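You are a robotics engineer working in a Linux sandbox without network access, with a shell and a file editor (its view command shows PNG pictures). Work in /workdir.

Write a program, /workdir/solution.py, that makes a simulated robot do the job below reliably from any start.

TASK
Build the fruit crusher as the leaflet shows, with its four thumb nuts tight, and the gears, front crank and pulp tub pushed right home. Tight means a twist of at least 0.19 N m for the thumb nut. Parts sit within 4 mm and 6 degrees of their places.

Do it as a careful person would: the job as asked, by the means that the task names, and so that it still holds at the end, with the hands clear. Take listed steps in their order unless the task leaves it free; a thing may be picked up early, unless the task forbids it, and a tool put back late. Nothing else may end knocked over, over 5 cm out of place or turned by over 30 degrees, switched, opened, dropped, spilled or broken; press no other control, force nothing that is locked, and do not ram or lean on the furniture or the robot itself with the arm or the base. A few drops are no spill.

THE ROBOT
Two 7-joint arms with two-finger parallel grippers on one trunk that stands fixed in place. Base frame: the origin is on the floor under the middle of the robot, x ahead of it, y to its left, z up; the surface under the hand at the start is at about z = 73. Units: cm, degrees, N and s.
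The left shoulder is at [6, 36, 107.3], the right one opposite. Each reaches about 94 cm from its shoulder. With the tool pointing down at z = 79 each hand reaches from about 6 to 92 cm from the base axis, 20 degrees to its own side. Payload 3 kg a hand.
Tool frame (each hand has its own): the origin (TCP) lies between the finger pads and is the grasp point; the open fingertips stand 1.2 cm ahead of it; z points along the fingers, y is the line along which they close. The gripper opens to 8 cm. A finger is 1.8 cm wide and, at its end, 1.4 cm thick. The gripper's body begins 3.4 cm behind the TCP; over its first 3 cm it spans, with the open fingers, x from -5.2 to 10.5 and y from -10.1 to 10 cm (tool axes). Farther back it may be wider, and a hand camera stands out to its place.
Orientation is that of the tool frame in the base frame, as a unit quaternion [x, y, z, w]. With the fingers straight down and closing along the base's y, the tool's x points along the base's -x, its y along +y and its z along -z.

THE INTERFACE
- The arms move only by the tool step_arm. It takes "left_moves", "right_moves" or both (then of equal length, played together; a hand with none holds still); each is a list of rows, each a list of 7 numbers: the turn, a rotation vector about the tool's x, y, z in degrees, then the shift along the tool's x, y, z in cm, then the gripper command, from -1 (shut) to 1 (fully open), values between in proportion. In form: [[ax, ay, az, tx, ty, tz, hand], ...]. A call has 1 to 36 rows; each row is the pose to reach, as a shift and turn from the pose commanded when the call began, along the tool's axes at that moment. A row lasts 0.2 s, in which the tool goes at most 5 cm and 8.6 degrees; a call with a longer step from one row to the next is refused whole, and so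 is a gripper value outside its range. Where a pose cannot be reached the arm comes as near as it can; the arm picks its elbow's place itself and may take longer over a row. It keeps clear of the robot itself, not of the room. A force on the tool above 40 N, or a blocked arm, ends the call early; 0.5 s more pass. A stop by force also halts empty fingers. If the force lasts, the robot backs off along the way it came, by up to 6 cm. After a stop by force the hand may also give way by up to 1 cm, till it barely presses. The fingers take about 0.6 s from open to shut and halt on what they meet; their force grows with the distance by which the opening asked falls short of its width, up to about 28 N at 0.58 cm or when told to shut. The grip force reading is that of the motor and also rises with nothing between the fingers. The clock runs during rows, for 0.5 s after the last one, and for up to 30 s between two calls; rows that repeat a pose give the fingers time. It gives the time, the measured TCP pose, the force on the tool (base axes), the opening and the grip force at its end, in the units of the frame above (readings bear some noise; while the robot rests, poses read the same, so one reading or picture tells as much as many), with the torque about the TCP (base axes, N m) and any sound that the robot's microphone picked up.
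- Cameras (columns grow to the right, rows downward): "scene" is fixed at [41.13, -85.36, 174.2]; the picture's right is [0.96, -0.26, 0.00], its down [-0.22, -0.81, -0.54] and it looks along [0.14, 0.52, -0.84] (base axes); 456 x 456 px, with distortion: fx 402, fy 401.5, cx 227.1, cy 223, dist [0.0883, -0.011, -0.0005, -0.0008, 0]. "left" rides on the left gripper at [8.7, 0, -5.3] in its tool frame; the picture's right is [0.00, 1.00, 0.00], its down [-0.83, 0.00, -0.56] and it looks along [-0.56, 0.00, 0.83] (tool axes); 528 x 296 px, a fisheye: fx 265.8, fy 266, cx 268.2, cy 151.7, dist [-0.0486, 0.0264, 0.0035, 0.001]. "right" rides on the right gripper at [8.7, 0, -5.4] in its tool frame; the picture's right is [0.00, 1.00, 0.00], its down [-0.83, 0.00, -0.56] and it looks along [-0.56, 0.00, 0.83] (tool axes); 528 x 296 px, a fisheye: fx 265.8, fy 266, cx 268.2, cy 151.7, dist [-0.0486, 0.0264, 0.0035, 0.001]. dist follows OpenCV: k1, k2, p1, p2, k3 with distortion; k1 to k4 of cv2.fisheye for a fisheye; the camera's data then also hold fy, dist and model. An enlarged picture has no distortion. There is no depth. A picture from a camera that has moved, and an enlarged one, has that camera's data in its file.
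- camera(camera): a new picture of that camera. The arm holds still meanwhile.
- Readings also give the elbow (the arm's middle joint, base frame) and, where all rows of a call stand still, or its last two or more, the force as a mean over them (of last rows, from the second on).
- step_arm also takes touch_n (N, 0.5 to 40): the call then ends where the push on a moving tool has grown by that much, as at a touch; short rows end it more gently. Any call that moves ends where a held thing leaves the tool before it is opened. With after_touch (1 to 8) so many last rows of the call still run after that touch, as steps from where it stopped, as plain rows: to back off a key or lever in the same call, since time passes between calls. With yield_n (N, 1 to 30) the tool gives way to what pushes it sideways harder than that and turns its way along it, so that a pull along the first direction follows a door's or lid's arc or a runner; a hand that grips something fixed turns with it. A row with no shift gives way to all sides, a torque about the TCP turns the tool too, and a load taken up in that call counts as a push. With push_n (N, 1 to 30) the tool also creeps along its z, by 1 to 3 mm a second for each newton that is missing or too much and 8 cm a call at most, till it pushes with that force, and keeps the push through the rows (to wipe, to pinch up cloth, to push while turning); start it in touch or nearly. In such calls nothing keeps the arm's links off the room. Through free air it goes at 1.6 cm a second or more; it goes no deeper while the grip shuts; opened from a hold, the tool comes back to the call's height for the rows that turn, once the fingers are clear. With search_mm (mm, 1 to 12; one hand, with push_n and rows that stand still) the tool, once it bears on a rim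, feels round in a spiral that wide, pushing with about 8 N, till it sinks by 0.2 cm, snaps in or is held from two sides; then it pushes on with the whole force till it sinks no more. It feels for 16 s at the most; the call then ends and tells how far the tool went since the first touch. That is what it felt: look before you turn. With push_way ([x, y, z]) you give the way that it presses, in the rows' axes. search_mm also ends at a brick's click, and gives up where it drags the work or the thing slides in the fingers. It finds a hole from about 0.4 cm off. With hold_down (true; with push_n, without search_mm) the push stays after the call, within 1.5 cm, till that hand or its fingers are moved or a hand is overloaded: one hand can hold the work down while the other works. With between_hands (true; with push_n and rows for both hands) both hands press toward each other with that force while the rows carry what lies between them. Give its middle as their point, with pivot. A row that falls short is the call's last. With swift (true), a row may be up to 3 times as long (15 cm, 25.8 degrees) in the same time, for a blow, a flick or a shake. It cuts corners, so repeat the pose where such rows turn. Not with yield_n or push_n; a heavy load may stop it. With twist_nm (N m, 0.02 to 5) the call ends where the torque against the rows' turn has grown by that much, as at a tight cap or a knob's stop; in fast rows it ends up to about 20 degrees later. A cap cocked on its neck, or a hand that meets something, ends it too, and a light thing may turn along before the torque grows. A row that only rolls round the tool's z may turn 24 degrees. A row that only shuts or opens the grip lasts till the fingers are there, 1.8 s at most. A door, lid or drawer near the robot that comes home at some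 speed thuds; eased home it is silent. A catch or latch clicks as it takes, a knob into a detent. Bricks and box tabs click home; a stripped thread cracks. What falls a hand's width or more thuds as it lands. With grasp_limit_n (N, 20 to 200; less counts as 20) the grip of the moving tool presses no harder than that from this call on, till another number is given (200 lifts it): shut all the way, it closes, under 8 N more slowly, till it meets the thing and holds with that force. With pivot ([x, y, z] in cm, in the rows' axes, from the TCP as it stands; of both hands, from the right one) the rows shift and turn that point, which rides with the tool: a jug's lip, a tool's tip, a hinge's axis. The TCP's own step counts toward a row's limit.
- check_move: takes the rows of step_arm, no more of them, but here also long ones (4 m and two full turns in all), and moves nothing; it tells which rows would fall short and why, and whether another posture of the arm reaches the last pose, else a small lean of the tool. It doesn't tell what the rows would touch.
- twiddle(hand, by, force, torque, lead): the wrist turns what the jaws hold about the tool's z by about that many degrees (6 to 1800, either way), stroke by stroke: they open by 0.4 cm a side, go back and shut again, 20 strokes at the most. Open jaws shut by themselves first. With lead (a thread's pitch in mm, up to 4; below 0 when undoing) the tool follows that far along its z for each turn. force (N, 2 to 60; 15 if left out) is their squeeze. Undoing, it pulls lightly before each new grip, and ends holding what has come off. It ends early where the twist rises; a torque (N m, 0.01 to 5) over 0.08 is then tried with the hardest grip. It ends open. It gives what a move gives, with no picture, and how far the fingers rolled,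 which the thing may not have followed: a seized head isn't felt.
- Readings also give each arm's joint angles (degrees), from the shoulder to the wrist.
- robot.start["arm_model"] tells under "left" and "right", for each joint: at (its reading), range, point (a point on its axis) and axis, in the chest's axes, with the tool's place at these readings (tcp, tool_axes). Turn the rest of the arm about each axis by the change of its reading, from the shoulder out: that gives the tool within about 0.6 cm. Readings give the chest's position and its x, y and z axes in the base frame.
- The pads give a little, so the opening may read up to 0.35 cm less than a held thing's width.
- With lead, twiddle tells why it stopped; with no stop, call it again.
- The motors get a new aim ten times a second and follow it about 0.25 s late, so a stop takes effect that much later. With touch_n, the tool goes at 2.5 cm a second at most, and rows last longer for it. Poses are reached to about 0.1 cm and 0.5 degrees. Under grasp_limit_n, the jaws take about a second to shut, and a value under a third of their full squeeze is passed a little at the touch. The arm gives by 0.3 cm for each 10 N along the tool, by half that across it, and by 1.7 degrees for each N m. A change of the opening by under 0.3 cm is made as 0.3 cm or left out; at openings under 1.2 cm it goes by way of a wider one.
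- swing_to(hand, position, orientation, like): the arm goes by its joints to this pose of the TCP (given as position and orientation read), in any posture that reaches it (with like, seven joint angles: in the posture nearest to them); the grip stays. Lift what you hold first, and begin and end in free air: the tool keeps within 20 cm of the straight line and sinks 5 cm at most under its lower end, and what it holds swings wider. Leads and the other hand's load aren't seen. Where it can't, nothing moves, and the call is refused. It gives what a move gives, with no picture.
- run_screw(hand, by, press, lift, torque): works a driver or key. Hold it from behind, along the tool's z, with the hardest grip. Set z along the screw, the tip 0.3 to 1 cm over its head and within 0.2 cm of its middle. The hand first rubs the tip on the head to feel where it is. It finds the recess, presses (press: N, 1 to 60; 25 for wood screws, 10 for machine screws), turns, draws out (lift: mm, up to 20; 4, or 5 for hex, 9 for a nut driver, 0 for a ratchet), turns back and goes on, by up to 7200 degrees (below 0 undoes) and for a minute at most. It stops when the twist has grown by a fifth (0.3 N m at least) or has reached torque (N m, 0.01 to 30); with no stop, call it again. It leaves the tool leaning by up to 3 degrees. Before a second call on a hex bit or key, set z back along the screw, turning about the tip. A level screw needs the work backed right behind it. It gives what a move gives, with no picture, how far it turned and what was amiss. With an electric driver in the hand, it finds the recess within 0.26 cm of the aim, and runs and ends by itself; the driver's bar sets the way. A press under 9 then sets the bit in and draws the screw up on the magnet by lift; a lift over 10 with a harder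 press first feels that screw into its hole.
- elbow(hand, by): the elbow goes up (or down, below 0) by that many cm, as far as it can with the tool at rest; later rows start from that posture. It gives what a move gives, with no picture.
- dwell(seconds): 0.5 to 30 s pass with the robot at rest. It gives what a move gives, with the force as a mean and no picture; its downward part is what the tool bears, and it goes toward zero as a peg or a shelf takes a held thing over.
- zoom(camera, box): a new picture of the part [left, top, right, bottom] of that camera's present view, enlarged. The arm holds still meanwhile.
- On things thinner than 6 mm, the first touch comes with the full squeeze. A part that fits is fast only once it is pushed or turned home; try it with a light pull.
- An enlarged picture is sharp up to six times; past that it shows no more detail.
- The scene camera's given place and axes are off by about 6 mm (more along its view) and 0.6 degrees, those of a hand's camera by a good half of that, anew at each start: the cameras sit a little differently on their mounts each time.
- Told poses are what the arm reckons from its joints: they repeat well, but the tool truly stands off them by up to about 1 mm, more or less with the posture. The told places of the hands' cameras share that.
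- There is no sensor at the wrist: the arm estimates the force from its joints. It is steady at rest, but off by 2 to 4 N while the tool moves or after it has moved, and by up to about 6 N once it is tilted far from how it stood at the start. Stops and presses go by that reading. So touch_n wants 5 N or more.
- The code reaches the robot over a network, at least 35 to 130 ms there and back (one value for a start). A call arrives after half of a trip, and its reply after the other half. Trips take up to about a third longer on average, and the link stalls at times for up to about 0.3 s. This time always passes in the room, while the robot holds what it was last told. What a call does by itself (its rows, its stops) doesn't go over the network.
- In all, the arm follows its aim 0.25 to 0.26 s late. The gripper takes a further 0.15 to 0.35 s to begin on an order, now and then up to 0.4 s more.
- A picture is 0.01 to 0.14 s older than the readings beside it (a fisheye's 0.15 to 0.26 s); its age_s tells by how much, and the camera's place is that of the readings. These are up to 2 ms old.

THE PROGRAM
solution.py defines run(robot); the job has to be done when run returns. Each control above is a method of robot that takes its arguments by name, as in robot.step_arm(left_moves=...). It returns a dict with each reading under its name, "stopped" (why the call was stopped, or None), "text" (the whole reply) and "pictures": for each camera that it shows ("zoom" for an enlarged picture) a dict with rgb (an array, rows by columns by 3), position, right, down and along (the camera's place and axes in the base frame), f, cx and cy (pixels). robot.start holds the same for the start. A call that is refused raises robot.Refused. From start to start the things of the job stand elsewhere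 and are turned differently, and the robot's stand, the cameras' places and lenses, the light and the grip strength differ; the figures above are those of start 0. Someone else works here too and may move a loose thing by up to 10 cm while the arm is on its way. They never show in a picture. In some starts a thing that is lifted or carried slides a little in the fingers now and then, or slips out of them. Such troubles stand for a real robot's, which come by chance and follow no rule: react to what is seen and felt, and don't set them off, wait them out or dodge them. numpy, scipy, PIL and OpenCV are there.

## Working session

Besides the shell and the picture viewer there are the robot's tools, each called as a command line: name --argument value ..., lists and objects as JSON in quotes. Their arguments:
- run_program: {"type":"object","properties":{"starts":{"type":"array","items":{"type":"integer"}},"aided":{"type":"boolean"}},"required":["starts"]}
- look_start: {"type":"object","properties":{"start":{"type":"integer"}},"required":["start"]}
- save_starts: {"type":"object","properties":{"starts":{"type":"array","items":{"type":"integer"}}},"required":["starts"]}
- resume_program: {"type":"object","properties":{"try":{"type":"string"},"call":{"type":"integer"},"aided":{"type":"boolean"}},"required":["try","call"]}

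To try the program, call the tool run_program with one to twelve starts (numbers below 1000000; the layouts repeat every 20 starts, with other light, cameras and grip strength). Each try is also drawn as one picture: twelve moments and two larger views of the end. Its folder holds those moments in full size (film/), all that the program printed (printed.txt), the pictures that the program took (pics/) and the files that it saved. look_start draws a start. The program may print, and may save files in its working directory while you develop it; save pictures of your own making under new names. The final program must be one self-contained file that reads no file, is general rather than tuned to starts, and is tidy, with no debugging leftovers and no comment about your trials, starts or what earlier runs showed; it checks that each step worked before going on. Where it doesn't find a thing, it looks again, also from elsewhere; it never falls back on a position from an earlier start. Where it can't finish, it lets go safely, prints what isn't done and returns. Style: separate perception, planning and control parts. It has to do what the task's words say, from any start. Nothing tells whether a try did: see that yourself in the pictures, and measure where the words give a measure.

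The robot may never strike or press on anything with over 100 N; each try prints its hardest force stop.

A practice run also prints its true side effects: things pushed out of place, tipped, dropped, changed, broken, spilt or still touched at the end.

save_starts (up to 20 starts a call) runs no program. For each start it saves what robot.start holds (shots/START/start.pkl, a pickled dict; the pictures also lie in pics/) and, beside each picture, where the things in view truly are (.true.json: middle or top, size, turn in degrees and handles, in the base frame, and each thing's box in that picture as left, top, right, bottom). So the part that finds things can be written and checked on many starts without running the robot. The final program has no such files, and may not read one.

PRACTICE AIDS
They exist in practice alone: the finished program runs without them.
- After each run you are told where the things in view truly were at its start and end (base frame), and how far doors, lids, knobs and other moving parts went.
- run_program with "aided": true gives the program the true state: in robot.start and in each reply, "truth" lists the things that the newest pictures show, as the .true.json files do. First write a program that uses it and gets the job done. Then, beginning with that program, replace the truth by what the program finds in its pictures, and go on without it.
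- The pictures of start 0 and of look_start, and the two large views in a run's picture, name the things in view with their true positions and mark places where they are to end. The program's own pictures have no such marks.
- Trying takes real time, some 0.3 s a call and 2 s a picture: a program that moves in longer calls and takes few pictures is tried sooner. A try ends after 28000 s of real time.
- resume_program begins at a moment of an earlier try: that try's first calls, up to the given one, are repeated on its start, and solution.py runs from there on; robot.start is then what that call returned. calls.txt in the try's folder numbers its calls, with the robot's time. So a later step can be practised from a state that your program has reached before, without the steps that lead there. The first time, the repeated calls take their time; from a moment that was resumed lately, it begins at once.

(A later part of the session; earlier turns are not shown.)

```bash
cd /workdir && cat src/42_plan.py
```

```text
def tilted(yaw, lean=0):
    """The tool's attitude from above.

    At yaw 0 the jaws close along y and the camera is toward -x; `lean` raises the camera.
    """
    return turn(Z, yaw) @ turn(Y, lean) @ POINTING_DOWN


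def hold(point, yaw, lean=0):
    """The tool's pose with the middle of its pads at a point."""
    return shift(*point) @ tilted(yaw, lean) @ shift(z=-PAD_MIDDLE)


def leeway(arm, obstacles, poses):
    """For each tool pose, the joints' room in degrees.

    It counts for less where the arm comes near a thing or the other arm, and where
    it has failed to get before.
    """
    poses, kinematics = np.array(poses), arm.kinematics
    joints, room = kinematics.solve(poses)
    room = np.min([room, 6 * obstacles.forearm_room(kinematics.forearm(joints)),
                   6 * kinematics.shoulder_room(joints)], axis=0)
    for missed in arm.missed:
        room -= 25 * (np.abs(poses - missed) < [0.3, 0.3, 0.3, 3]).all(axis=(1, 2))
    return room


def viewpoints(arm, obstacles, target, distance, yaw, lean):
    """Clear, reachable tool poses that aim the camera at a point, nearest to the wish first."""
    lens = apply(arm.mount, [0, 0, distance])
    changes = sorted(itertools.product(range(-90, 91, 30), range(-40, 41, 10)),
                     key=lambda change: abs(change[0]) + 2 * abs(change[1]))
    poses = [shift(*target) @ tilted(yaw + swing, lean + tip) @ shift(*-lens)
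             for swing, tip in changes if -35 <= lean + tip <= 45]
    for pose, room in zip(poses, leeway(arm, obstacles, poses)):
        if room > 8 and obstacles.clearance(hand_bodies(pose, 8)) >= 3:
            yield pose


def face_views(arm, obstacles, gear):
    """Tool poses from which a gear's face shows aslant, the plainest and handiest first."""
    def flaw(tool):
        sight = (tool @ arm.mount)[:3, 2]
        awkward = abs(wrap(heading(sight) - arm.kinematics.bearing(gear.middle)))
        return abs(abs(sight @ gear.pose[:3, 1]) - 0.62) + awkward / 1200

    axis = heading(gear.pose[:3, 1])
    sides = [viewpoints(arm, obstacles, gear.middle, 22, yaw, -5) for yaw in (axis, axis + 180)]
    return sorted((tool for side in sides for tool in itertools.islice(side, 6)), key=flaw)


Grip = collections.namedtuple("Grip", "pose width cost", defaults=[0])
Move = collections.namedtuple("Move", "cost thing arm grip symmetry goal")
Stroke = collections.namedtuple("Stroke", "cost thing arm opening path")

PAD_MIDDLE, HOVER, SPARE_OPENING, HANG = 0.33, 7.5, 1.2, 60
ELBOW_ROOM, BELOW_HAND, SLIDING_LEANS = 8, 4.2, (0, 12, -12, 22, -22, 32, 45)
TABLE_END = 70  # How far the table runs to the right of the frame. Beyond it stands a wall.
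TABLE_FRONT = 25.5  # How far it runs in front of the frame's middle.
STATIONS = {"right": [(-12, -4), (-14, -22), (-8, -38), (14, -38), (24, -24), (16, -4)],
            "left": [(16, 20), (14, 46), (-8, 46), (-10, 26), (-14, 8)]}
AS_IT_LIES = [np.eye(4)]
HALF_TURNS = [np.eye(4), turn(Z, 180)]
QUARTER_ROLLS = [turn(Y, angle) for angle in range(0, 360, 90)]
SYMMETRIES = {
    "block": HALF_TURNS, "hopper": HALF_TURNS, "crank": AS_IT_LIES, "tub": AS_IT_LIES,
    "roller": [roll @ turn(Y, play) for roll in QUARTER_ROLLS for play in (0, 7.5, -7.5, 17, -17)],
    "bar": [half @ turn(X, angle) for half in HALF_TURNS for angle in (0, 180)],
    "gear": [half @ roll for half in HALF_TURNS for roll in QUARTER_ROLLS],
    "nut": [turn(Z, angle) for angle in range(0, 360, 30)]}
# Grips with which a part can go to its seat.
FITTING_GRIPS = {
    "block": [Grip(hold((0, 0, 0.57), yaw, lean), 2.5, abs(lean) / 30)
              for yaw in (0, 180) for lean in (0, 15, -15, 30)],
    "roller": [Grip(hold((0, -8.35, 0), 90, lean), 0.9, (lean + 18) / 9) for lean in (-18, -9, 0)],
    "bar": [Grip(hold((x, 0, 0.66 + abs(lean) / 130), yaw, lean), 1.68, abs(x) / 3 + abs(lean) / 30)
            for x in (0, 2.6, -2.6) for yaw in (0, 180) for lean in (0, 15, -15)],
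    "nut": [Grip(hold((0, 0, 1.35), yaw, lean), 2.64, abs(lean) / 2)
            for yaw in range(0, 360, 30) for lean in (0, 6, -6)],
    "gear": [Grip(turn(Y, roll) @ hold((0, 0, 1.75), yaw), 1.39)
             for roll in (0, 15, -15, 30) for yaw in (0, 180)],
    "crank": [Grip(turn(Y, flip) @ hold((0, -1.25, 0.1), yaw), 2.19, yaw > 90)
              for flip in (0, 180) for yaw in (90, 270)],
    "hopper": [Grip(hold((x, y, 7.2), yaw + 90 * (y == 0), lean), 0.3, abs(lean) / 30)
               for x, y in ((0, 6.85), (0, -6.85), (7.35, 0), (-7.35, 0))
               for yaw in (0, 180) for lean in (0, 20)],
    "tub": [Grip(hold((-8.7, 0, 3.6), yaw, lean), 2.4, abs(lean) / 30)
            for yaw in (0, 180) for lean in (0, 15, -15)]}
# Where else a part can be pinched to shift it: a point, the way the jaws close, and the width.
PINCHES = {
    "block": [((0, 0, 0), Y, 2.5), ((0, 0.9, 0), X, 3.3), ((0, -0.9, 0), X, 3.3),
              ((0, 0, 0), (1.65, 1.25, 0), 4.14), ((0, 0, 0), (1.65, -1.25, 0), 4.14),
              ((1, 0, 0), Z, 2.6), ((-1, 0, 0), Z, 2.6)],
    "roller": [((0, 0, 0), apply(turn(Y, roll), X), 4.96) for roll in range(0, 180, 30)],
    "bar": [((x, 0, 0), Y, 1.68) for x in (0, 3, -3, 5, -5)],
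    "nut": [((0, 0, 0), Z, 3.2)]
    + [((0, 0, 0.9), apply(turn(Z, yaw), X), 2.64) for yaw in range(0, 180, 30)],
    "gear": [((0, 0, 0), Y, 1.39)]
    + [((0, 0, 0), apply(turn(Y, roll), X), 5.9) for roll in range(0, 180, 30)],
    "crank": [((0, -1.25, 0), X, 2.19), ((0, -1.45, 0), Y, 2.9), ((7, -5.12, 0), Y, 5.55)]
    + [((7, y, 0), X, 2.14) for y in (-3.8, -4.6, -6)]
    + [((x, -2.62, 0), Y, 0.55) for x in (2.3, 3.5, 4.7)],
    "hopper": [((0, side * y, z), Y, 0.3) for side in SIGNS for y, z in ((6.85, 7.2), (4.05, 0.35))]
    + [((side * x, 0, z), X, 0.3) for side in SIGNS for x, z in ((7.35, 7.2), (6, 0.35))],
    "tub": [((-8.7, 0, 3.6), Y, 2.4), ((-8.7, 0, 3.6), Z, 1.65), ((6.25, 0, 4.2), X, 0.3)]
    + [((-0.8, side * 4.15, 4.2), Y, 0.3) for side in SIGNS]}
# Grips near the ends of a bar, by which it can be drawn but not lifted.
END_GRIPS = {end: [Grip(hold((end * x, 0, 0.66 + lean / 130), yaw, sign * end * lean), 1.68)
                   for lean in (0, 15, 22, 30, 42) for x in (7, 8.5, 9.2)
                   for yaw, sign in ((0, 1), (180, -1))] for end in SIGNS}
# Where a part can be dragged by, whichever way the jaws close.
DRAG_POINTS = {"block": [(0, 0, 0)], "nut": [(0, 0, 0)], "gear": [(0, 0, 0)],
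               "bar": [(8, 0, 0), (-8, 0, 0)], "roller": [(0, -8.5, 0), (0, 6.4, 0)],
               "crank": [(0, -1.2, 0), (3.7, -2.6, 0), (7.3, -3.4, 0), (7, -5.7, 0), (7, -7, 0)]}
# How far from upright a part can be let go so that it still falls upright.
TIPPING = {"block": 31, "nut": 10, "gear": 8, "hopper": 20, "tub": 20}
SMALL_PARTS, VESSELS = ("block", "nut", "gear"), ("hopper", "tub")
# Things that a falling part would topple or get lost in.
HAZARDS = ("nut", "leaflet", *VESSELS, *RACK_LOADS)


def slant(kind, pose):
    """How far a part is tipped from standing upright."""
    height = np.hypot(pose[2, 0], pose[2, 2]) if kind == "gear" else pose[2, 2]
    return np.degrees(np.arccos(np.clip(height, -1, 1)))


def carrying_grips(thing, level, leans=(0, 7, -7, 15, -15, 22, -22, 30, 42)):
    """Grips from above on a part, however it lies."""
    grips, itself = [], Obstacles(level, [(thing.shape, thing.pose)] * (thing.kind in VESSELS))
    top = bounds(thing.shape, thing.pose)[1][2]
    for point, closing, width in PINCHES[thing.kind]:
        point, closing = apply(thing.pose, point), unit(thing.pose[:3, :3] @ closing)
        if thing.kind in SMALL_PARTS:
            point[2] = max(point[2], top - max(1.3, width / 2))
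        if abs(closing[2]) > 0.27:
            continue
        lever = np.linalg.norm((point - thing.middle)[:2])
        for side, lean in itertools.product(SIGNS, leans):
            tool = hold(point, heading(closing) + 90 * side, lean)
            tool[2, 3] += max(0, level + 0.2 - bounds(FINGER, tool)[0][2])
            if itself.clearance(hand_bodies(tool, width + 1), 1, table=False) > 0.2:
                grips.append(Grip(inverse(thing.pose) @ tool, width, lever / 4 + width / 3))
    return grips


def way_out(kind, grip, pose):
    """The poses through which a part is lifted.

    A roller held by its square is too heavy to stay level, so it is swung up to hang.
    """
    if kind != "roller" or grip.width > 1:
        return [shift(z=height) @ pose for height in (2.5, 5)]
    hinge = shift(*apply(pose, [0, 6.1, 0]) - 0.65 * Z) @ turn(Z, heading(pose[:3, 1]) - 90)
    swing = [shift(z=tilt / HANG) @ hinge @ turn(X, -tilt) @ inverse(hinge) @ pose
             for tilt in np.linspace(0, HANG, 7)[1:]]
    return swing + [shift(z=4) @ swing[-1]]


def lowering(pose):
    """The poses through which a part is set down on the table."""
    return [shift(z=height) @ pose for height in (12, 8, 3, 0)]


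def pushes(point, way, run_up, attitudes, rearing=0):
    """For each attitude, tool poses that come down and then drive the fingertips to a point.

    The hand gets its lean on the way, by `rearing` degrees a cm.
    """
    def touching(spot, attitude):
        corners = PAD.corners * [1, 0, 1]
        foremost = corners[np.argmax(apply(attitude, corners) @ (way - Z))]
        return shift(*spot) @ attitude @ shift(*-foremost)

    def path(attitude):
        start = touching(point - run_up * way, attitude @ turn(Y, rearing * run_up))
        return [shift(z=5) @ start, start, touching(point, attitude)]

    return list(map(path, attitudes))


def cheapest(plans):
    return min(filter(None, plans), key=lambda plan: plan.cost, default=None)


class Planner:
    """Chooses which arm works on which part, and how."""

    def __init__(self, scene, arms):
        self.scene, self.arms = scene, arms

    def _obstacles(self, thing):
        return Obstacles(self.scene.level, self.scene.bodies(thing))

    @staticmethod
    def _strain(arm, obstacles, paths):
        """For each list of tool poses, a cost for nearness to the arm's limits; inf if beyond."""
        room = leeway(arm, obstacles, [pose for path in paths for pose in path])
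        room = np.minimum.reduceat(room, np.cumsum([0] + [len(path) for path in paths[:-1]]))
        return np.where(room > 2, 1.5 * (1 - np.minimum(room, 24) / 24) ** 2, np.inf)

    @staticmethod
    def _tightness(obstacles, path, opening, least):
        """A cost for how near the hand comes to things.

        It is inf if a finger is nearer than `least`, or the rest nearer than twice that.
        """
        room = 1.0
        for shape, pose in (body for tool in path for body in hand_bodies(tool, opening)):
            berth = 0 if shape is FINGER else least
            room = obstacles.clearance([(shape, pose)], room + berth, table=False) - berth
            height = bounds(shape, pose)[0][2] - obstacles.level
            if room <= least or height < (0 if shape is FINGER else 0.5):
                return np.inf
        return 2 * (1 - room)

    def move(self, thing, pose, symmetries, grips, goals):
        """The cheapest way of taking a part from a pose to one of the goals, or None.

        A goal is a list of the part's poses on its way in; it is let go at the last one.
        """
        picks, puts = {}, {}
        for (g, grip), (s, symmetry) in itertools.product(enumerate(grips), enumerate(symmetries)):
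            tool = pose @ symmetry @ grip.pose
            if tool[2, 2] < -0.45:
                lift = way_out(thing.kind, grip, pose @ symmetry)
                picks[g, s] = [tool, tool @ shift(z=-3), tool @ shift(z=-HOVER),
                               lift[-1] @ grip.pose, shift(z=5) @ lift[-1] @ grip.pose]
        for g, (k, goal) in itertools.product({g for g, _ in picks}, enumerate(goals)):
            if (goal[-1] @ grips[g].pose)[2, 2] < -0.45:
                puts[g, k] = [step @ grips[g].pose for step in goal[::-1]]
                puts[g, k].append(puts[g, k][0] @ shift(z=-4))
        if not puts:
            return None
        obstacles = self._obstacles(thing)

        @functools.cache
        def tightness(g, index, picking):
            if picking:
                return self._tightness(obstacles, picks[g, index], grips[g].width + SPARE_OPENING, 0.15)
            return self._tightness(obstacles, puts[g, index], grips[g].width + 0.3, 0)

        options = []
        for arm in self.arms:
            pick_strain = dict(zip(picks, self._strain(arm, obstacles, list(picks.values()))))
            put_strain = dict(zip(puts, self._strain(arm, obstacles, list(puts.values()))))
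            for (g, s), k in itertools.product(picks, range(len(goals))):
                if np.isfinite(strain := pick_strain[g, s] + put_strain.get((g, k), np.inf)):
                    first, last = picks[g, s][0], puts[g, k][0]
                    distance, angle = gap(first, last)
                    leaning = 2 + first[2, 2] + last[2, 2]
                    cost = grips[g].cost + strain + distance / 100 + angle / 400 + 6 * leaning
                    options.append((cost, g, s, k, arm))
        best = Move(np.inf, *[None] * 5)
        for cost, g, s, k, arm in sorted(options, key=lambda option: option[0]):
            for index, picking in ((s, True), (k, False)):
                if cost < best.cost:
                    cost += tightness(g, index, picking)
            if cost < best.cost:
                best = Move(cost, thing, arm, grips[g], symmetries[s], goals[k])
        return best if best.thing else None

    def stroke(self, thing, paths, opening):
        """The best of several paths of the empty hand, given in the frame's axes, or None."""
        placed = [[self.scene.frame @ blend(start, end, part) for start, end in zip(path, path[1:])
                   for part in np.linspace(0, 1, 4 + int(gap(start, end)[0] / 8))] for path in paths]
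        obstacles = self._obstacles(thing)
        costs = [self._tightness(obstacles, path, opening, 0.05) + 0.5 * rank / len(paths)
                 for rank, path in enumerate(placed)]
        return cheapest(Stroke(cost, thing, arm, opening, path) for arm in self.arms
                        for path, cost in zip(paths, costs + self._strain(arm, obstacles, placed))
                        if np.isfinite(cost))

    def _unhandiness(self, thing, spots):
        """For spots to which a thing may go, a cost for being cramped, near the edge or far off."""
        scene = self.scene
        room = np.full(len(spots), 13.0)
        for other, pose in scene.bodies(thing):
            for corners in (apply(pose, solid) for solid in other.solids):
                below_hand = corners[:, 2].max() < scene.level + BELOW_HAND
                room = np.minimum(room, outside_by(ConvexHull(corners[:, :2]), spots) + 7 * below_hand)
        near_edge = np.maximum(outside_by(scene.ground, spots) + 7, 0)
        costs = np.linalg.norm(spots - thing.middle, axis=1) / 15 + near_edge - room
        for arm in self.arms:
            reach = np.linalg.norm((spots - arm.kinematics.shoulder)[:, :2], axis=1)
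< truncated lines 289-316 >
...                                   grip.width + 0.8, 0.2)):
                    return goal
        return [shift(z=5) @ origin, origin]

    def in_from_edge(self, thing, arm, movers):
        """Tool poses that take a small part in from the table's edge before they lift it, or None."""
        frame, obstacles = self.scene.frame, self._obstacles(thing)
        berth = TABLE_FRONT + apply(inverse(frame), thing.middle)[0]
        if thing.kind not in SMALL_PARTS or berth > 5:
            return None
        for height, wanted, yaw in itertools.product((0.6, 1.8), (8, 6), (0, 30, -30)):
            slide = (wanted - berth) * apply(turn(Z, yaw), frame[:3, 0])
            path = [shift(*part * slide + height * Z) @ arm.tool for part in np.linspace(0, 1, 5)]
            path.append(shift(*slide + 5 * Z) @ arm.tool)
            bodies = [body for tool in path[1:] for body in movers(tool)]
            if obstacles.clearance(bodies, 1, False) > 0.7 and leeway(arm, obstacles, path).min() > 5:
                return path
        return None

    def _risk(self, thing, tracks):
        """For tracks along which a small part is carried, how much harm its fall could do.

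        It could drop into the frame, behind it or off the table, or onto one of the HAZARDS.
        """
        x, y, z = np.moveaxis(apply(inverse(self.scene.frame), tracks), -1, 0)
        beside_opening = np.maximum(np.abs(x) - 7, np.abs(y) - 4).clip(0)
        peril = (0.01 + z / 500 + np.exp(-beside_opening / 1.5) + 0.05 * ((x > 9) & (np.abs(y) < 13))
                 + np.exp(-(x + TABLE_FRONT) / (1.5 + z / 4)))
        for other in set(self.scene.loose(*HAZARDS)) - {thing}:
            ground = ConvexHull(apply(other.pose, other.shape.corners)[:, :2])
            peril += 0.25 * np.exp(-(outside_by(ground, tracks).clip(0) / 2.5) ** 2)
        steps = np.linalg.norm(np.diff(tracks, axis=-2), axis=-1)
        return ((peril[..., 1:] + peril[..., :-1]) / 2 * steps).sum(axis=-1)

    def carrying_route(self, thing, arm, goal, movers, obstacles):
        """Poses that lead a load low to a goal; a small one goes where a fall would matter least."""
        routes = [route(arm, goal, movers, obstacles, True)]
        if thing.kind in SMALL_PARTS and np.linalg.norm((goal - arm.tool)[:2, 3]) > 6:
            tracks = arcs(arm.tool[:3, 3], goal[:3, 3])
            tracks = tracks[np.argsort(self._risk(thing, tracks))[:400]]
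            needed = min(6, *leeway(arm, obstacles, [arm.tool, goal]) - 1)
            for track in distinct(tracks.reshape(len(tracks), -1), 3.5, 12):
                poses = crossing(arm.kinematics, arm.joints, arm.tool, goal, movers, obstacles, True,
                                 track=track.reshape(-1, 3))
                if leeway(arm, obstacles, poses).min() > needed:
                    routes.append(poses + [goal])
        return min(routes, key=lambda poses: self._risk(thing, np.array([arm.tool, *poses])[:, :3, 3]))

    def reaches(self, kind, *places):
        """Whether one arm can hold a part, in the usual grip, at all these places on the frame."""
        path = [self.scene.frame @ place @ FITTING_GRIPS[kind][0].pose for place in places]
        return any(arm.kinematics.solve(path)[1].min() > 2 for arm in self.arms)

    def to_seat(self, thing, pose, way_in):
        return self.move(thing, pose, SYMMETRIES[thing.kind], FITTING_GRIPS[thing.kind], [way_in])

    def can_lift(self, thing, pose, grips):
        return self.move(thing, pose, AS_IT_LIES, grips, [[pose]]) is not None

    def relay(self, thing, way_in):
        """A move that sets a part down where it can be taken to its seat from, or None."""
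        grips = carrying_grips(thing, self.scene.level)
        if not self.can_lift(thing, thing.pose, grips):
            return None
        found = []
        attitude = thing.pose if thing.kind in ("roller", "gear", "crank") else np.eye(4)
        for poses in self.resting_places(thing, attitude):
            for pose in poses:
                onward = self.to_seat(thing, pose, way_in)
                first = onward and self.move(thing, thing.pose, AS_IT_LIES, grips, [lowering(pose)])
                if first:
                    found.append(first._replace(cost=first.cost + onward.cost))
            if len(found) >= 8:
                break
        return cheapest(found)

    def turn_over(self, thing):
        """A move that tips a fallen part upright or, if it is upside down, onto its side. Or None."""
        kind, table = thing.kind, Obstacles(self.scene.level, [])

        def clears_table(grip, pose):
            lowered = shift(z=table.level - bounds(thing.shape, pose)[0][2]) @ pose
            return np.isfinite(self._tightness(table, [lowered @ grip.pose], grip.width, 0))

        grips = [grip for grip in carrying_grips(thing, table.level, range(-36, 63, 3))
                 if clears_table(grip, thing.pose)]
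        aim = 90 if slant(kind, thing.pose) > 135 else 0
        tippings = [(miss + 4 * grip.cost, grip, attitude) for grip in grips
                    for angle in np.outer(SIGNS, (90, 83, 76, 68, 60, 52)).ravel()
                    for attitude in [turn((thing.pose @ grip.pose)[:3, 1], angle) @ thing.pose]
                    if (miss := abs(slant(kind, attitude) - aim)) < (31 if aim else TIPPING[kind])
                    and clears_table(grip, attitude)]
        tippings.sort(key=lambda tipping: tipping[0])
        for _, grip, attitude in tippings:
            if self.can_lift(thing, thing.pose, [grip]):
                spots = itertools.islice(self.resting_places(thing, attitude), 12)
                goals = [lowering(pose) for poses in spots for pose in poses]
                if move := self.move(thing, thing.pose, AS_IT_LIES, [grip], goals):
                    return move
        grips = [grip for _, grip, _ in tippings]
        return self.bring_out(thing, lambda pose: self.can_lift(thing, pose, grips))

    def bring_out(self, thing, suits):
        """A move that takes a part, as it lies, to a pose that suits. Or None."""
        grips = carrying_grips(thing, self.scene.level)
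        if not self.can_lift(thing, thing.pose, grips):
            return None
        for poses in itertools.islice(self.resting_places(thing, thing.pose), 20):
            goals = [lowering(pose) for pose in poses if gap(pose, thing.pose)[0] > 2 and suits(pose)]
            if move := self.move(thing, thing.pose, AS_IT_LIES, grips, goals):
                return move
        return None

    def make_room(self, thing):
        """A move that takes away the nearest of the loose parts round a thing, or None."""
        obstacles = Obstacles(self.scene.level, [(thing.shape, thing.pose)])

        def spacing(other, pose):
            below_hand = bounds(other.shape, pose)[1][2] < obstacles.level + BELOW_HAND
            return obstacles.clearance([(other.shape, pose)], ELBOW_ROOM, table=False) + 5 * below_hand

        others = self.scene.loose("block", "nut", "bar", "crank", "hopper", "tub")
        moves = (self.bring_out(other, lambda pose: spacing(other, pose) >= ELBOW_ROOM)
                 for other in sorted(others, key=lambda other: spacing(other, other.pose))
                 if other is not thing and spacing(other, other.pose) < ELBOW_ROOM)
        return next(filter(None, moves), None)

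    def _frees(self, bar, way, distance, grips):
        """Whether a bar can slide so far along one of its own axes, and be gripped there."""
        poses = [bar.pose @ shift(*way * slid)
                 for slid in (distance / 2, distance - 0.5, distance + 0.5)]
        bodies = [(bar.shape, pose) for pose in poses]
        return (self._obstacles(bar).clearance(bodies, 1, table=False) > 0.15
                and outside_by(self.scene.ground, apply(poses[-1], bar.shape.corners)).max() < 1.5
                and all(self.can_lift(bar, pose, grips) for pose in poses[1:]))

    def push_aside(self, bar, grips):
        """A stroke that pushes a bar sideways to where one of the grips reaches it, or None."""
        place = inverse(self.scene.frame) @ bar.pose
        for distance, side in itertools.product(range(2, 9), SIGNS):
            if self._frees(bar, side * Y, distance, grips):
                way = side * place[:3, 1]
                attitudes = [tilted(heading(way) + yaw, sign * lean) for lean in (0, 5, 9, 14, 20)
                             for yaw, sign in ((0, 1), (180, -1))]
                points = apply(place, [(x, side * (distance - 0.87), 0) for x in (0, 3, -3)]) - 0.2 * Z
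                paths = [path for point in points
                         for path in pushes(point, way, distance + 0.4, attitudes)]
                if stroke := self.stroke(bar, paths, 8):
                    return stroke
        return None

    def push_along(self, bar, grips):
        """A stroke that pushes a bar by its end to where one of the grips reaches it, or None."""
        for distance, end in itertools.product(range(3, 16, 2), SIGNS):
            if self._frees(bar, end * X, distance, grips):
                way = unit(end * bar.pose[:3, 0] * [1, 1, 0])
                behind = [*(bar.middle - 11.6 * way)[:2], self.scene.level + 1.25]
                tools = [hold(behind, heading(way) + yaw, lean)
                         for lean in SLIDING_LEANS for yaw in (90, 270)]
                if stroke := self._slide_by(bar, tools, (distance + 0.4) * way, 0):
                    return stroke
        return None

    def draw_out(self, bar, grips):
        """A stroke that draws a bar by its end to where one of the grips reaches it, or None."""
        place = inverse(self.scene.frame) @ shift(*bar.middle[:2], self.scene.level + 0.49)
        place = place @ turn(Z, heading(bar.pose[:3, 0]))
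        for distance, end in itertools.product(range(3, 22, 2), SIGNS):
            if self._frees(bar, end * X, distance, grips):
                paths = [[place @ grip.pose @ shift(z=-HOVER), place @ grip.pose,
                          place @ shift(end * distance, 0, 0.1) @ grip.pose] for grip in END_GRIPS[end]]
                if stroke := self.stroke(bar, paths, 1.68 + SPARE_OPENING):
                    return stroke
        return None

    def slide_out(self, bar):
        """A stroke toward freeing a bar that lies too near something to be lifted, or None."""
        grips, ends = carrying_grips(bar, self.scene.level), END_GRIPS[1] + END_GRIPS[-1]
        stroke = self.push_aside(bar, grips) or self.draw_out(bar, grips)
        if stroke or self.can_lift(bar, bar.pose, ends):
            return stroke
        return self.push_aside(bar, ends) or self.push_along(bar, ends)

    def _free_slides(self, thing):
        """The free straight slides that take a part to a handier spot, the best first."""
        ground, obstacles = self.scene.ground, self._obstacles(thing)
        spots = thing.middle + np.vstack([ring(distance, 0, 36) for distance in (3, 6, 9, 13, 18, 24)])
        spots = spots[outside_by(ground, spots) < max(-2, outside_by(ground, thing.middle))]
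        gains = self._unhandiness(thing, thing.middle[None]) - self._unhandiness(thing, spots)
        grazing = obstacles.clearance([(thing.shape, thing.pose)], 0, table=False) - 0.15
        for slide in spots[np.argsort(-gains)[:np.sum(gains > 0.2)]] - thing.middle:
            swept = [(thing.shape, shift(*part * slide) @ thing.pose)
                     for part in np.linspace(0.1, 1.1, 11)]
            if obstacles.clearance(swept, 0, table=False) > grazing:
                yield slide

    def _slide_by(self, thing, tools, slide, opening):
        """The best stroke that comes down to one of the tool poses and moves on by `slide`, or None."""
        paths = [[tool @ shift(z=-HOVER), tool, shift(*slide) @ tool] for tool in tools]
        return self.stroke(thing, inverse(self.scene.frame) @ paths, opening)

    def drag_out(self, thing):
        """A stroke that pinches a part any way it can and drags it to more room, or None."""
        points, openings = apply(thing.pose, DRAG_POINTS[thing.kind]), (3.6, 5.2)
        if thing.kind in SMALL_PARTS:
            points[:, 2] = bounds(thing.shape, thing.pose)[1][2] - 0.7
            openings = [2 * thing.shape.radius + 0.3]
        points[:, 2] = np.maximum(points[:, 2], self.scene.level + 1.3)
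        itself = Obstacles(self.scene.level, [(thing.shape, thing.pose)])
        tools = [hold(point, yaw, lean) for lean in SLIDING_LEANS
                 for point in points for yaw in range(0, 360, 10)]
        for opening in openings:
            free = [tool for tool in tools if itself.clearance(hand_bodies(tool, opening), 1) > 0
                    and self._slide_by(thing, [tool], 0 * Z, opening)]
            for slide in self._free_slides(thing) if free else ():
                if stroke := self._slide_by(thing, free, slide + 0.1 * Z, opening):
                    return stroke
        return None

    def nudge(self, thing):
        """A stroke of the shut fingers that pushes a small part to more room, or None."""
        low, high = bounds(thing.shape, thing.pose)
        for slide in self._free_slides(thing):
            way = unit(slide)
            depth = ((thing.middle - apply(thing.pose, thing.shape.corners)) @ way).max()
            behind = thing.middle - depth * way
            tools = [hold([*(behind - berth * way)[:2], z], heading(way) + yaw, lean)
                     for z in (low[2] + 1.4, high[2] + 0.3) for lean in SLIDING_LEANS
                     for yaw, berth in ((0, 1.4), (180, 1.4), (90, 2.2), (270, 2.2))]
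            if stroke := self._slide_by(thing, tools, slide + way / 2, 0):
                return stroke
        return None

    def next_action(self, kind, way_in):
        """What to do first to bring a loose part to its seat, or None.

        A part that lies on the frame goes first, and so do parts far from the right arm.
        """
        things = sorted(self.scene.loose(kind), key=lambda thing: -thing.middle[1])
        things = [thing for thing in things if thing.middle[2] > self.scene.level + 9] or things
        fallen = [thing for thing in things if kind in TIPPING and slant(kind, thing.pose) > 45]
        standing = [thing for thing in things if thing not in fallen]
        direct = [move._replace(cost=move.cost - thing.middle[1] / 8) for thing in standing
                  if (move := self.to_seat(thing, thing.pose, way_in))]
        detours = itertools.chain(
            (self.relay(thing, way_in) for thing in standing),
            (self.slide_out(thing) for thing in things if kind == "bar"),
            map(self.turn_over, fallen),
            (self.drag_out(thing) for thing in things if kind in DRAG_POINTS),
            map(self.make_room, things),
            (self.nudge(thing) for thing in things if kind in (*SMALL_PARTS, "crank")))
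        return cheapest(direct) or next(filter(None, detours), None)
```

```bash
cd /workdir && sed -n 285,320p src/42_plan.py && cat src/50_control.py
```

```text
        near_edge = np.maximum(outside_by(scene.ground, spots) + 7, 0)
        costs = np.linalg.norm(spots - thing.middle, axis=1) / 15 + near_edge - room
        for arm in self.arms:
            reach = np.linalg.norm((spots - arm.kinematics.shoulder)[:, :2], axis=1)
            costs += np.maximum(np.abs(reach - 53) - 18, 0) / 3
        return costs

    def resting_places(self, thing, attitude):
        """For free spots on the table, the roomiest and handiest first: the ways to set it there."""
        scene, shape = self.scene, thing.shape
        spots = apply(scene.frame, [(x, y, 0) for x in range(-24, 31, 2) for y in range(-50, 61, 2)])
        spots = spots[outside_by(scene.ground, spots) < -2]
        costs = self._unhandiness(thing, spots)
        centred = shift(*-apply(attitude, shape.middle)[:2], -bounds(shape, attitude)[0][2]) @ attitude
        obstacles = self._obstacles(thing)
        for spot in distinct(spots[np.argsort(costs)], 3, 40):
            poses = [shift(*spot[:2], scene.level) @ turn(Z, yaw) @ centred
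                     for yaw in range(0, 360, 30)]
            yield [pose for pose in poses
                   if outside_by(scene.ground, apply(pose, shape.corners)).max() < 1.5
                   and obstacles.clearance([(shape, pose)], 2, table=False) >= 2]

    def put_away(self, thing, arm, grip, origin):
        """The poses through which an arm can set down the part that it took from `origin`."""
        obstacles = self._obstacles(thing)
        for poses in itertools.chain([[origin]], self.resting_places(thing, origin)):
            for pose in poses:
                goal = [*way_out(thing.kind, grip, pose)[::-1], pose]
                path = [step @ grip.pose for step in goal]
                if np.isfinite(self._strain(arm, obstacles, [path])[0]) and np.isfinite(
                        self._tightness(obstacles, [shift(z=0.5) @ tool for tool in path],
                                        grip.width + 0.8, 0.2)):
                    return goal
        return [shift(z=5) @ origin, origin]

    def in_from_edge(self, thing, arm, movers):


# ======================================================================================
# Control
# ======================================================================================

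class Setback(Exception):
    """A step went wrong in a way that another attempt may mend."""


class Missing(Setback):
    """A search of the whole table has not turned up a thing."""


class Arm:
    """One arm with its gripper and camera."""

    ROW_CM, ROW_DEGREES, ROWS_PER_CALL = 4.8, 8.2, 20

    def __init__(self, robot, side):
        self.robot, self.side = robot, side
        start = robot.start
        chest = from_axes(start["chest position"], start["chest axes"])
        self.kinematics = Kinematics(start["arm_model"][side], chest)
        self.read(start)
        self.lens = {key: start["pictures"][side][key] for key in ("f", "cx", "cy")}
        self.mount = inverse(self.tool) @ View(start["pictures"][side], self.tool, self.opening).told
        self.correction = np.zeros(6)
        self.jaws = min(8.0, self.opening)
        self.missed = []

    def read(self, reply):
        self.tool = shift(*reply[f"{self.side}_position"])
        self.tool[:3, :3] = Rotation.from_quat(reply[f"{self.side}_orientation"]).as_matrix()
        self.force = np.array(reply[f"{self.side}_force"], float)
        self.opening = float(reply[f"{self.side}_gripper_width"])
        self.joints = np.array(reply[f"{self.side}_joint angles"], float)
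        self.stopped = reply["stopped"] or ""
        # The shoulder has two sets of angles for each posture; the flipped one is near its limits.
        self.flipped = abs(self.joints[2]) > 90
        if self.flipped:
            self.joints[:3] = wrap(self.joints[:3] * [1, -1, 1] + [180, 0, 180])

    def play(self, poses, **options):
        """Runs one row for each pose."""
        rows = [[*np.roll(to_twist(inverse(self.tool) @ pose), 3).tolist(), self.jaws / 4 - 1]
                for pose in poses]
        self.read(self.robot.step_arm(**{f"{self.side}_moves": rows}, **options))
        if "left the tool" in self.stopped:
            raise Setback("the part slipped out of the fingers")

    def paced(self, waypoints, pace):
        """One pose a row along the waypoints, easing in and out; `pace` 1 is full speed."""
        points = [self.tool, *waypoints]
        legs = [max(np.divide(gap(a, b), (self.ROW_CM, self.ROW_DEGREES))) + 1e-6
                for a, b in zip(points, points[1:])]
        ends = np.cumsum(legs)
        count = int(np.ceil(ends[-1] / pace + 1.5))
        steps = np.minimum(1, 0.4 * np.minimum(np.arange(count) + 1, count - np.arange(count)))
        poses = []
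        for reached in np.cumsum(steps) / steps.sum() * ends[-1]:
            leg = min(np.searchsorted(ends, reached), len(legs) - 1)
            poses.append(blend(points[leg + 1], points[leg], (ends[leg] - reached) / legs[leg]))
        return poses

    def short_of(self, pose):
        """How far the tool is from a pose, four degrees counting as a cm."""
        return max(np.divide(gap(self.tool, pose), (1, 4)))

    def follow(self, waypoints, pace=1.0, tolerance=0.5):
        """Moves through free air."""
        poses = self.paced(waypoints, pace)
        parts = np.array_split(poses, -(-len(poses) // self.ROWS_PER_CALL))
        for part in parts:
            self.play(self.paced(part, pace) + [part[-1]])
            if not self.stopped and self.short_of(part[-1]) > 0.5:
                self.play(self.paced(part[-1:], pace)[:36])
            if self.stopped or self.short_of(part[-1]) > (tolerance if part is parts[-1] else 3):
                self.missed.append(poses[-1])
                raise Setback(f"the {self.side} arm fell short {self.stopped}")

    def creep(self, waypoints, speed=1.0, touch=10):
        """Moves at `speed` cm/s until it meets `touch` newtons. Tells whether it got through."""
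        poses = []
        for start, goal in zip([self.tool, *waypoints], waypoints):
            distance, angle = gap(start, goal)
            count = int(np.clip(np.ceil(max(distance, angle / 8) / (0.2 * speed)),
                                1, 36 // len(waypoints)))
            poses += [blend(start, goal, (k + 1) / count) for k in range(count)]
        self.play(poses, touch_n=touch)
        if not self.stopped and gap(self.tool, poses[-1])[0] > 0.25:
            self.play([self.tool @ inverse(poses[-1]) @ self.tool])
            return False
        return not self.stopped

    def close_in(self, pose, touch=10):
        """Goes the last bit to a pose among things."""
        if not self.creep([pose], 2.0, touch) and self.short_of(pose) > 0.25:
            self.missed.append(pose)
            raise Setback("something is in the hand's way")

    def set_jaws(self, opening):
        self.jaws = float(np.clip(opening, 0, 8))
        self.play([self.tool])

    def screw(self, torque, pitch_mm, drop, opening):
        """Runs the nut between the jaws down by `drop`. Tells whether it met the torque twice.

        The hand drifts as it twiddles, so it is set back on the nut between the rounds.
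        """
        top, sunk, met = self.tool[:3, 3], 0, 0
        for _ in range(8):
            reply = self.robot.twiddle(hand=self.side, by=540 if met else 1260, force=18,
                                       torque=torque, lead=pitch_mm)
            self.read(reply)
            self.jaws = opening
            met += "torque" in self.stopped
            if met == 2 or (self.stopped and "torque" not in self.stopped):
                break
            sunk = min(drop, sunk + reply["fingers rolled"] / 360 * pitch_mm / 10)
            self.creep([shift(*top - sunk * Z - self.tool[:3, 3]) @ self.tool], 2.0)
        self.set_jaws(opening)
        return met == 2

    def change_posture(self, control, **aim):
        self.read(control(hand=self.side, **aim))
        if self.stopped:
            raise Setback(f"the {self.side} arm can't change its posture {self.stopped}")

    def raise_elbow(self):
        self.change_posture(self.robot.elbow, by=30)

    def unwind(self):
        """Swings the joints back to their usual posture. The hand must be well in the clear."""
        self.change_posture(self.robot.swing_to, position=self.tool[:3, 3].tolist(),
                            orientation=Rotation.from_matrix(self.tool[:3, :3]).as_quat().tolist(),
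                            like=self.kinematics.solve([self.tool])[0][0].tolist())

    def picture(self, point, radius):
        """An enlarged view of a ball about the point; its eye is reckoned from the tool's reading."""
        local = apply(inverse(self.tool @ self.mount), point)
        off_axis = np.arctan2(np.linalg.norm(local[:2]), local[2])
        column, row = unit(local[:2]) * off_axis * self.lens["f"] + [self.lens["cx"], self.lens["cy"]]
        half = np.clip(np.arctan2(radius, np.linalg.norm(local)) * self.lens["f"], 44, 205)
        column, row = np.clip(column, half + 1, 527 - half), np.clip(row, 9, 287)
        area = [float(v) for v in (column - half, row - 8, column + half, row + 8)]
        self.read(self.robot.dwell(seconds=0.5))
        reply = self.robot.zoom(camera=self.side, box=area)
        picture = dict(reply["pictures"]["zoom"], position=(self.tool @ self.mount)[:3, 3])
        view = View(picture, self.tool, self.opening)
        view.pose = view.corrected(self.correction)
        keep_view(self, view)  #D
        return view
```

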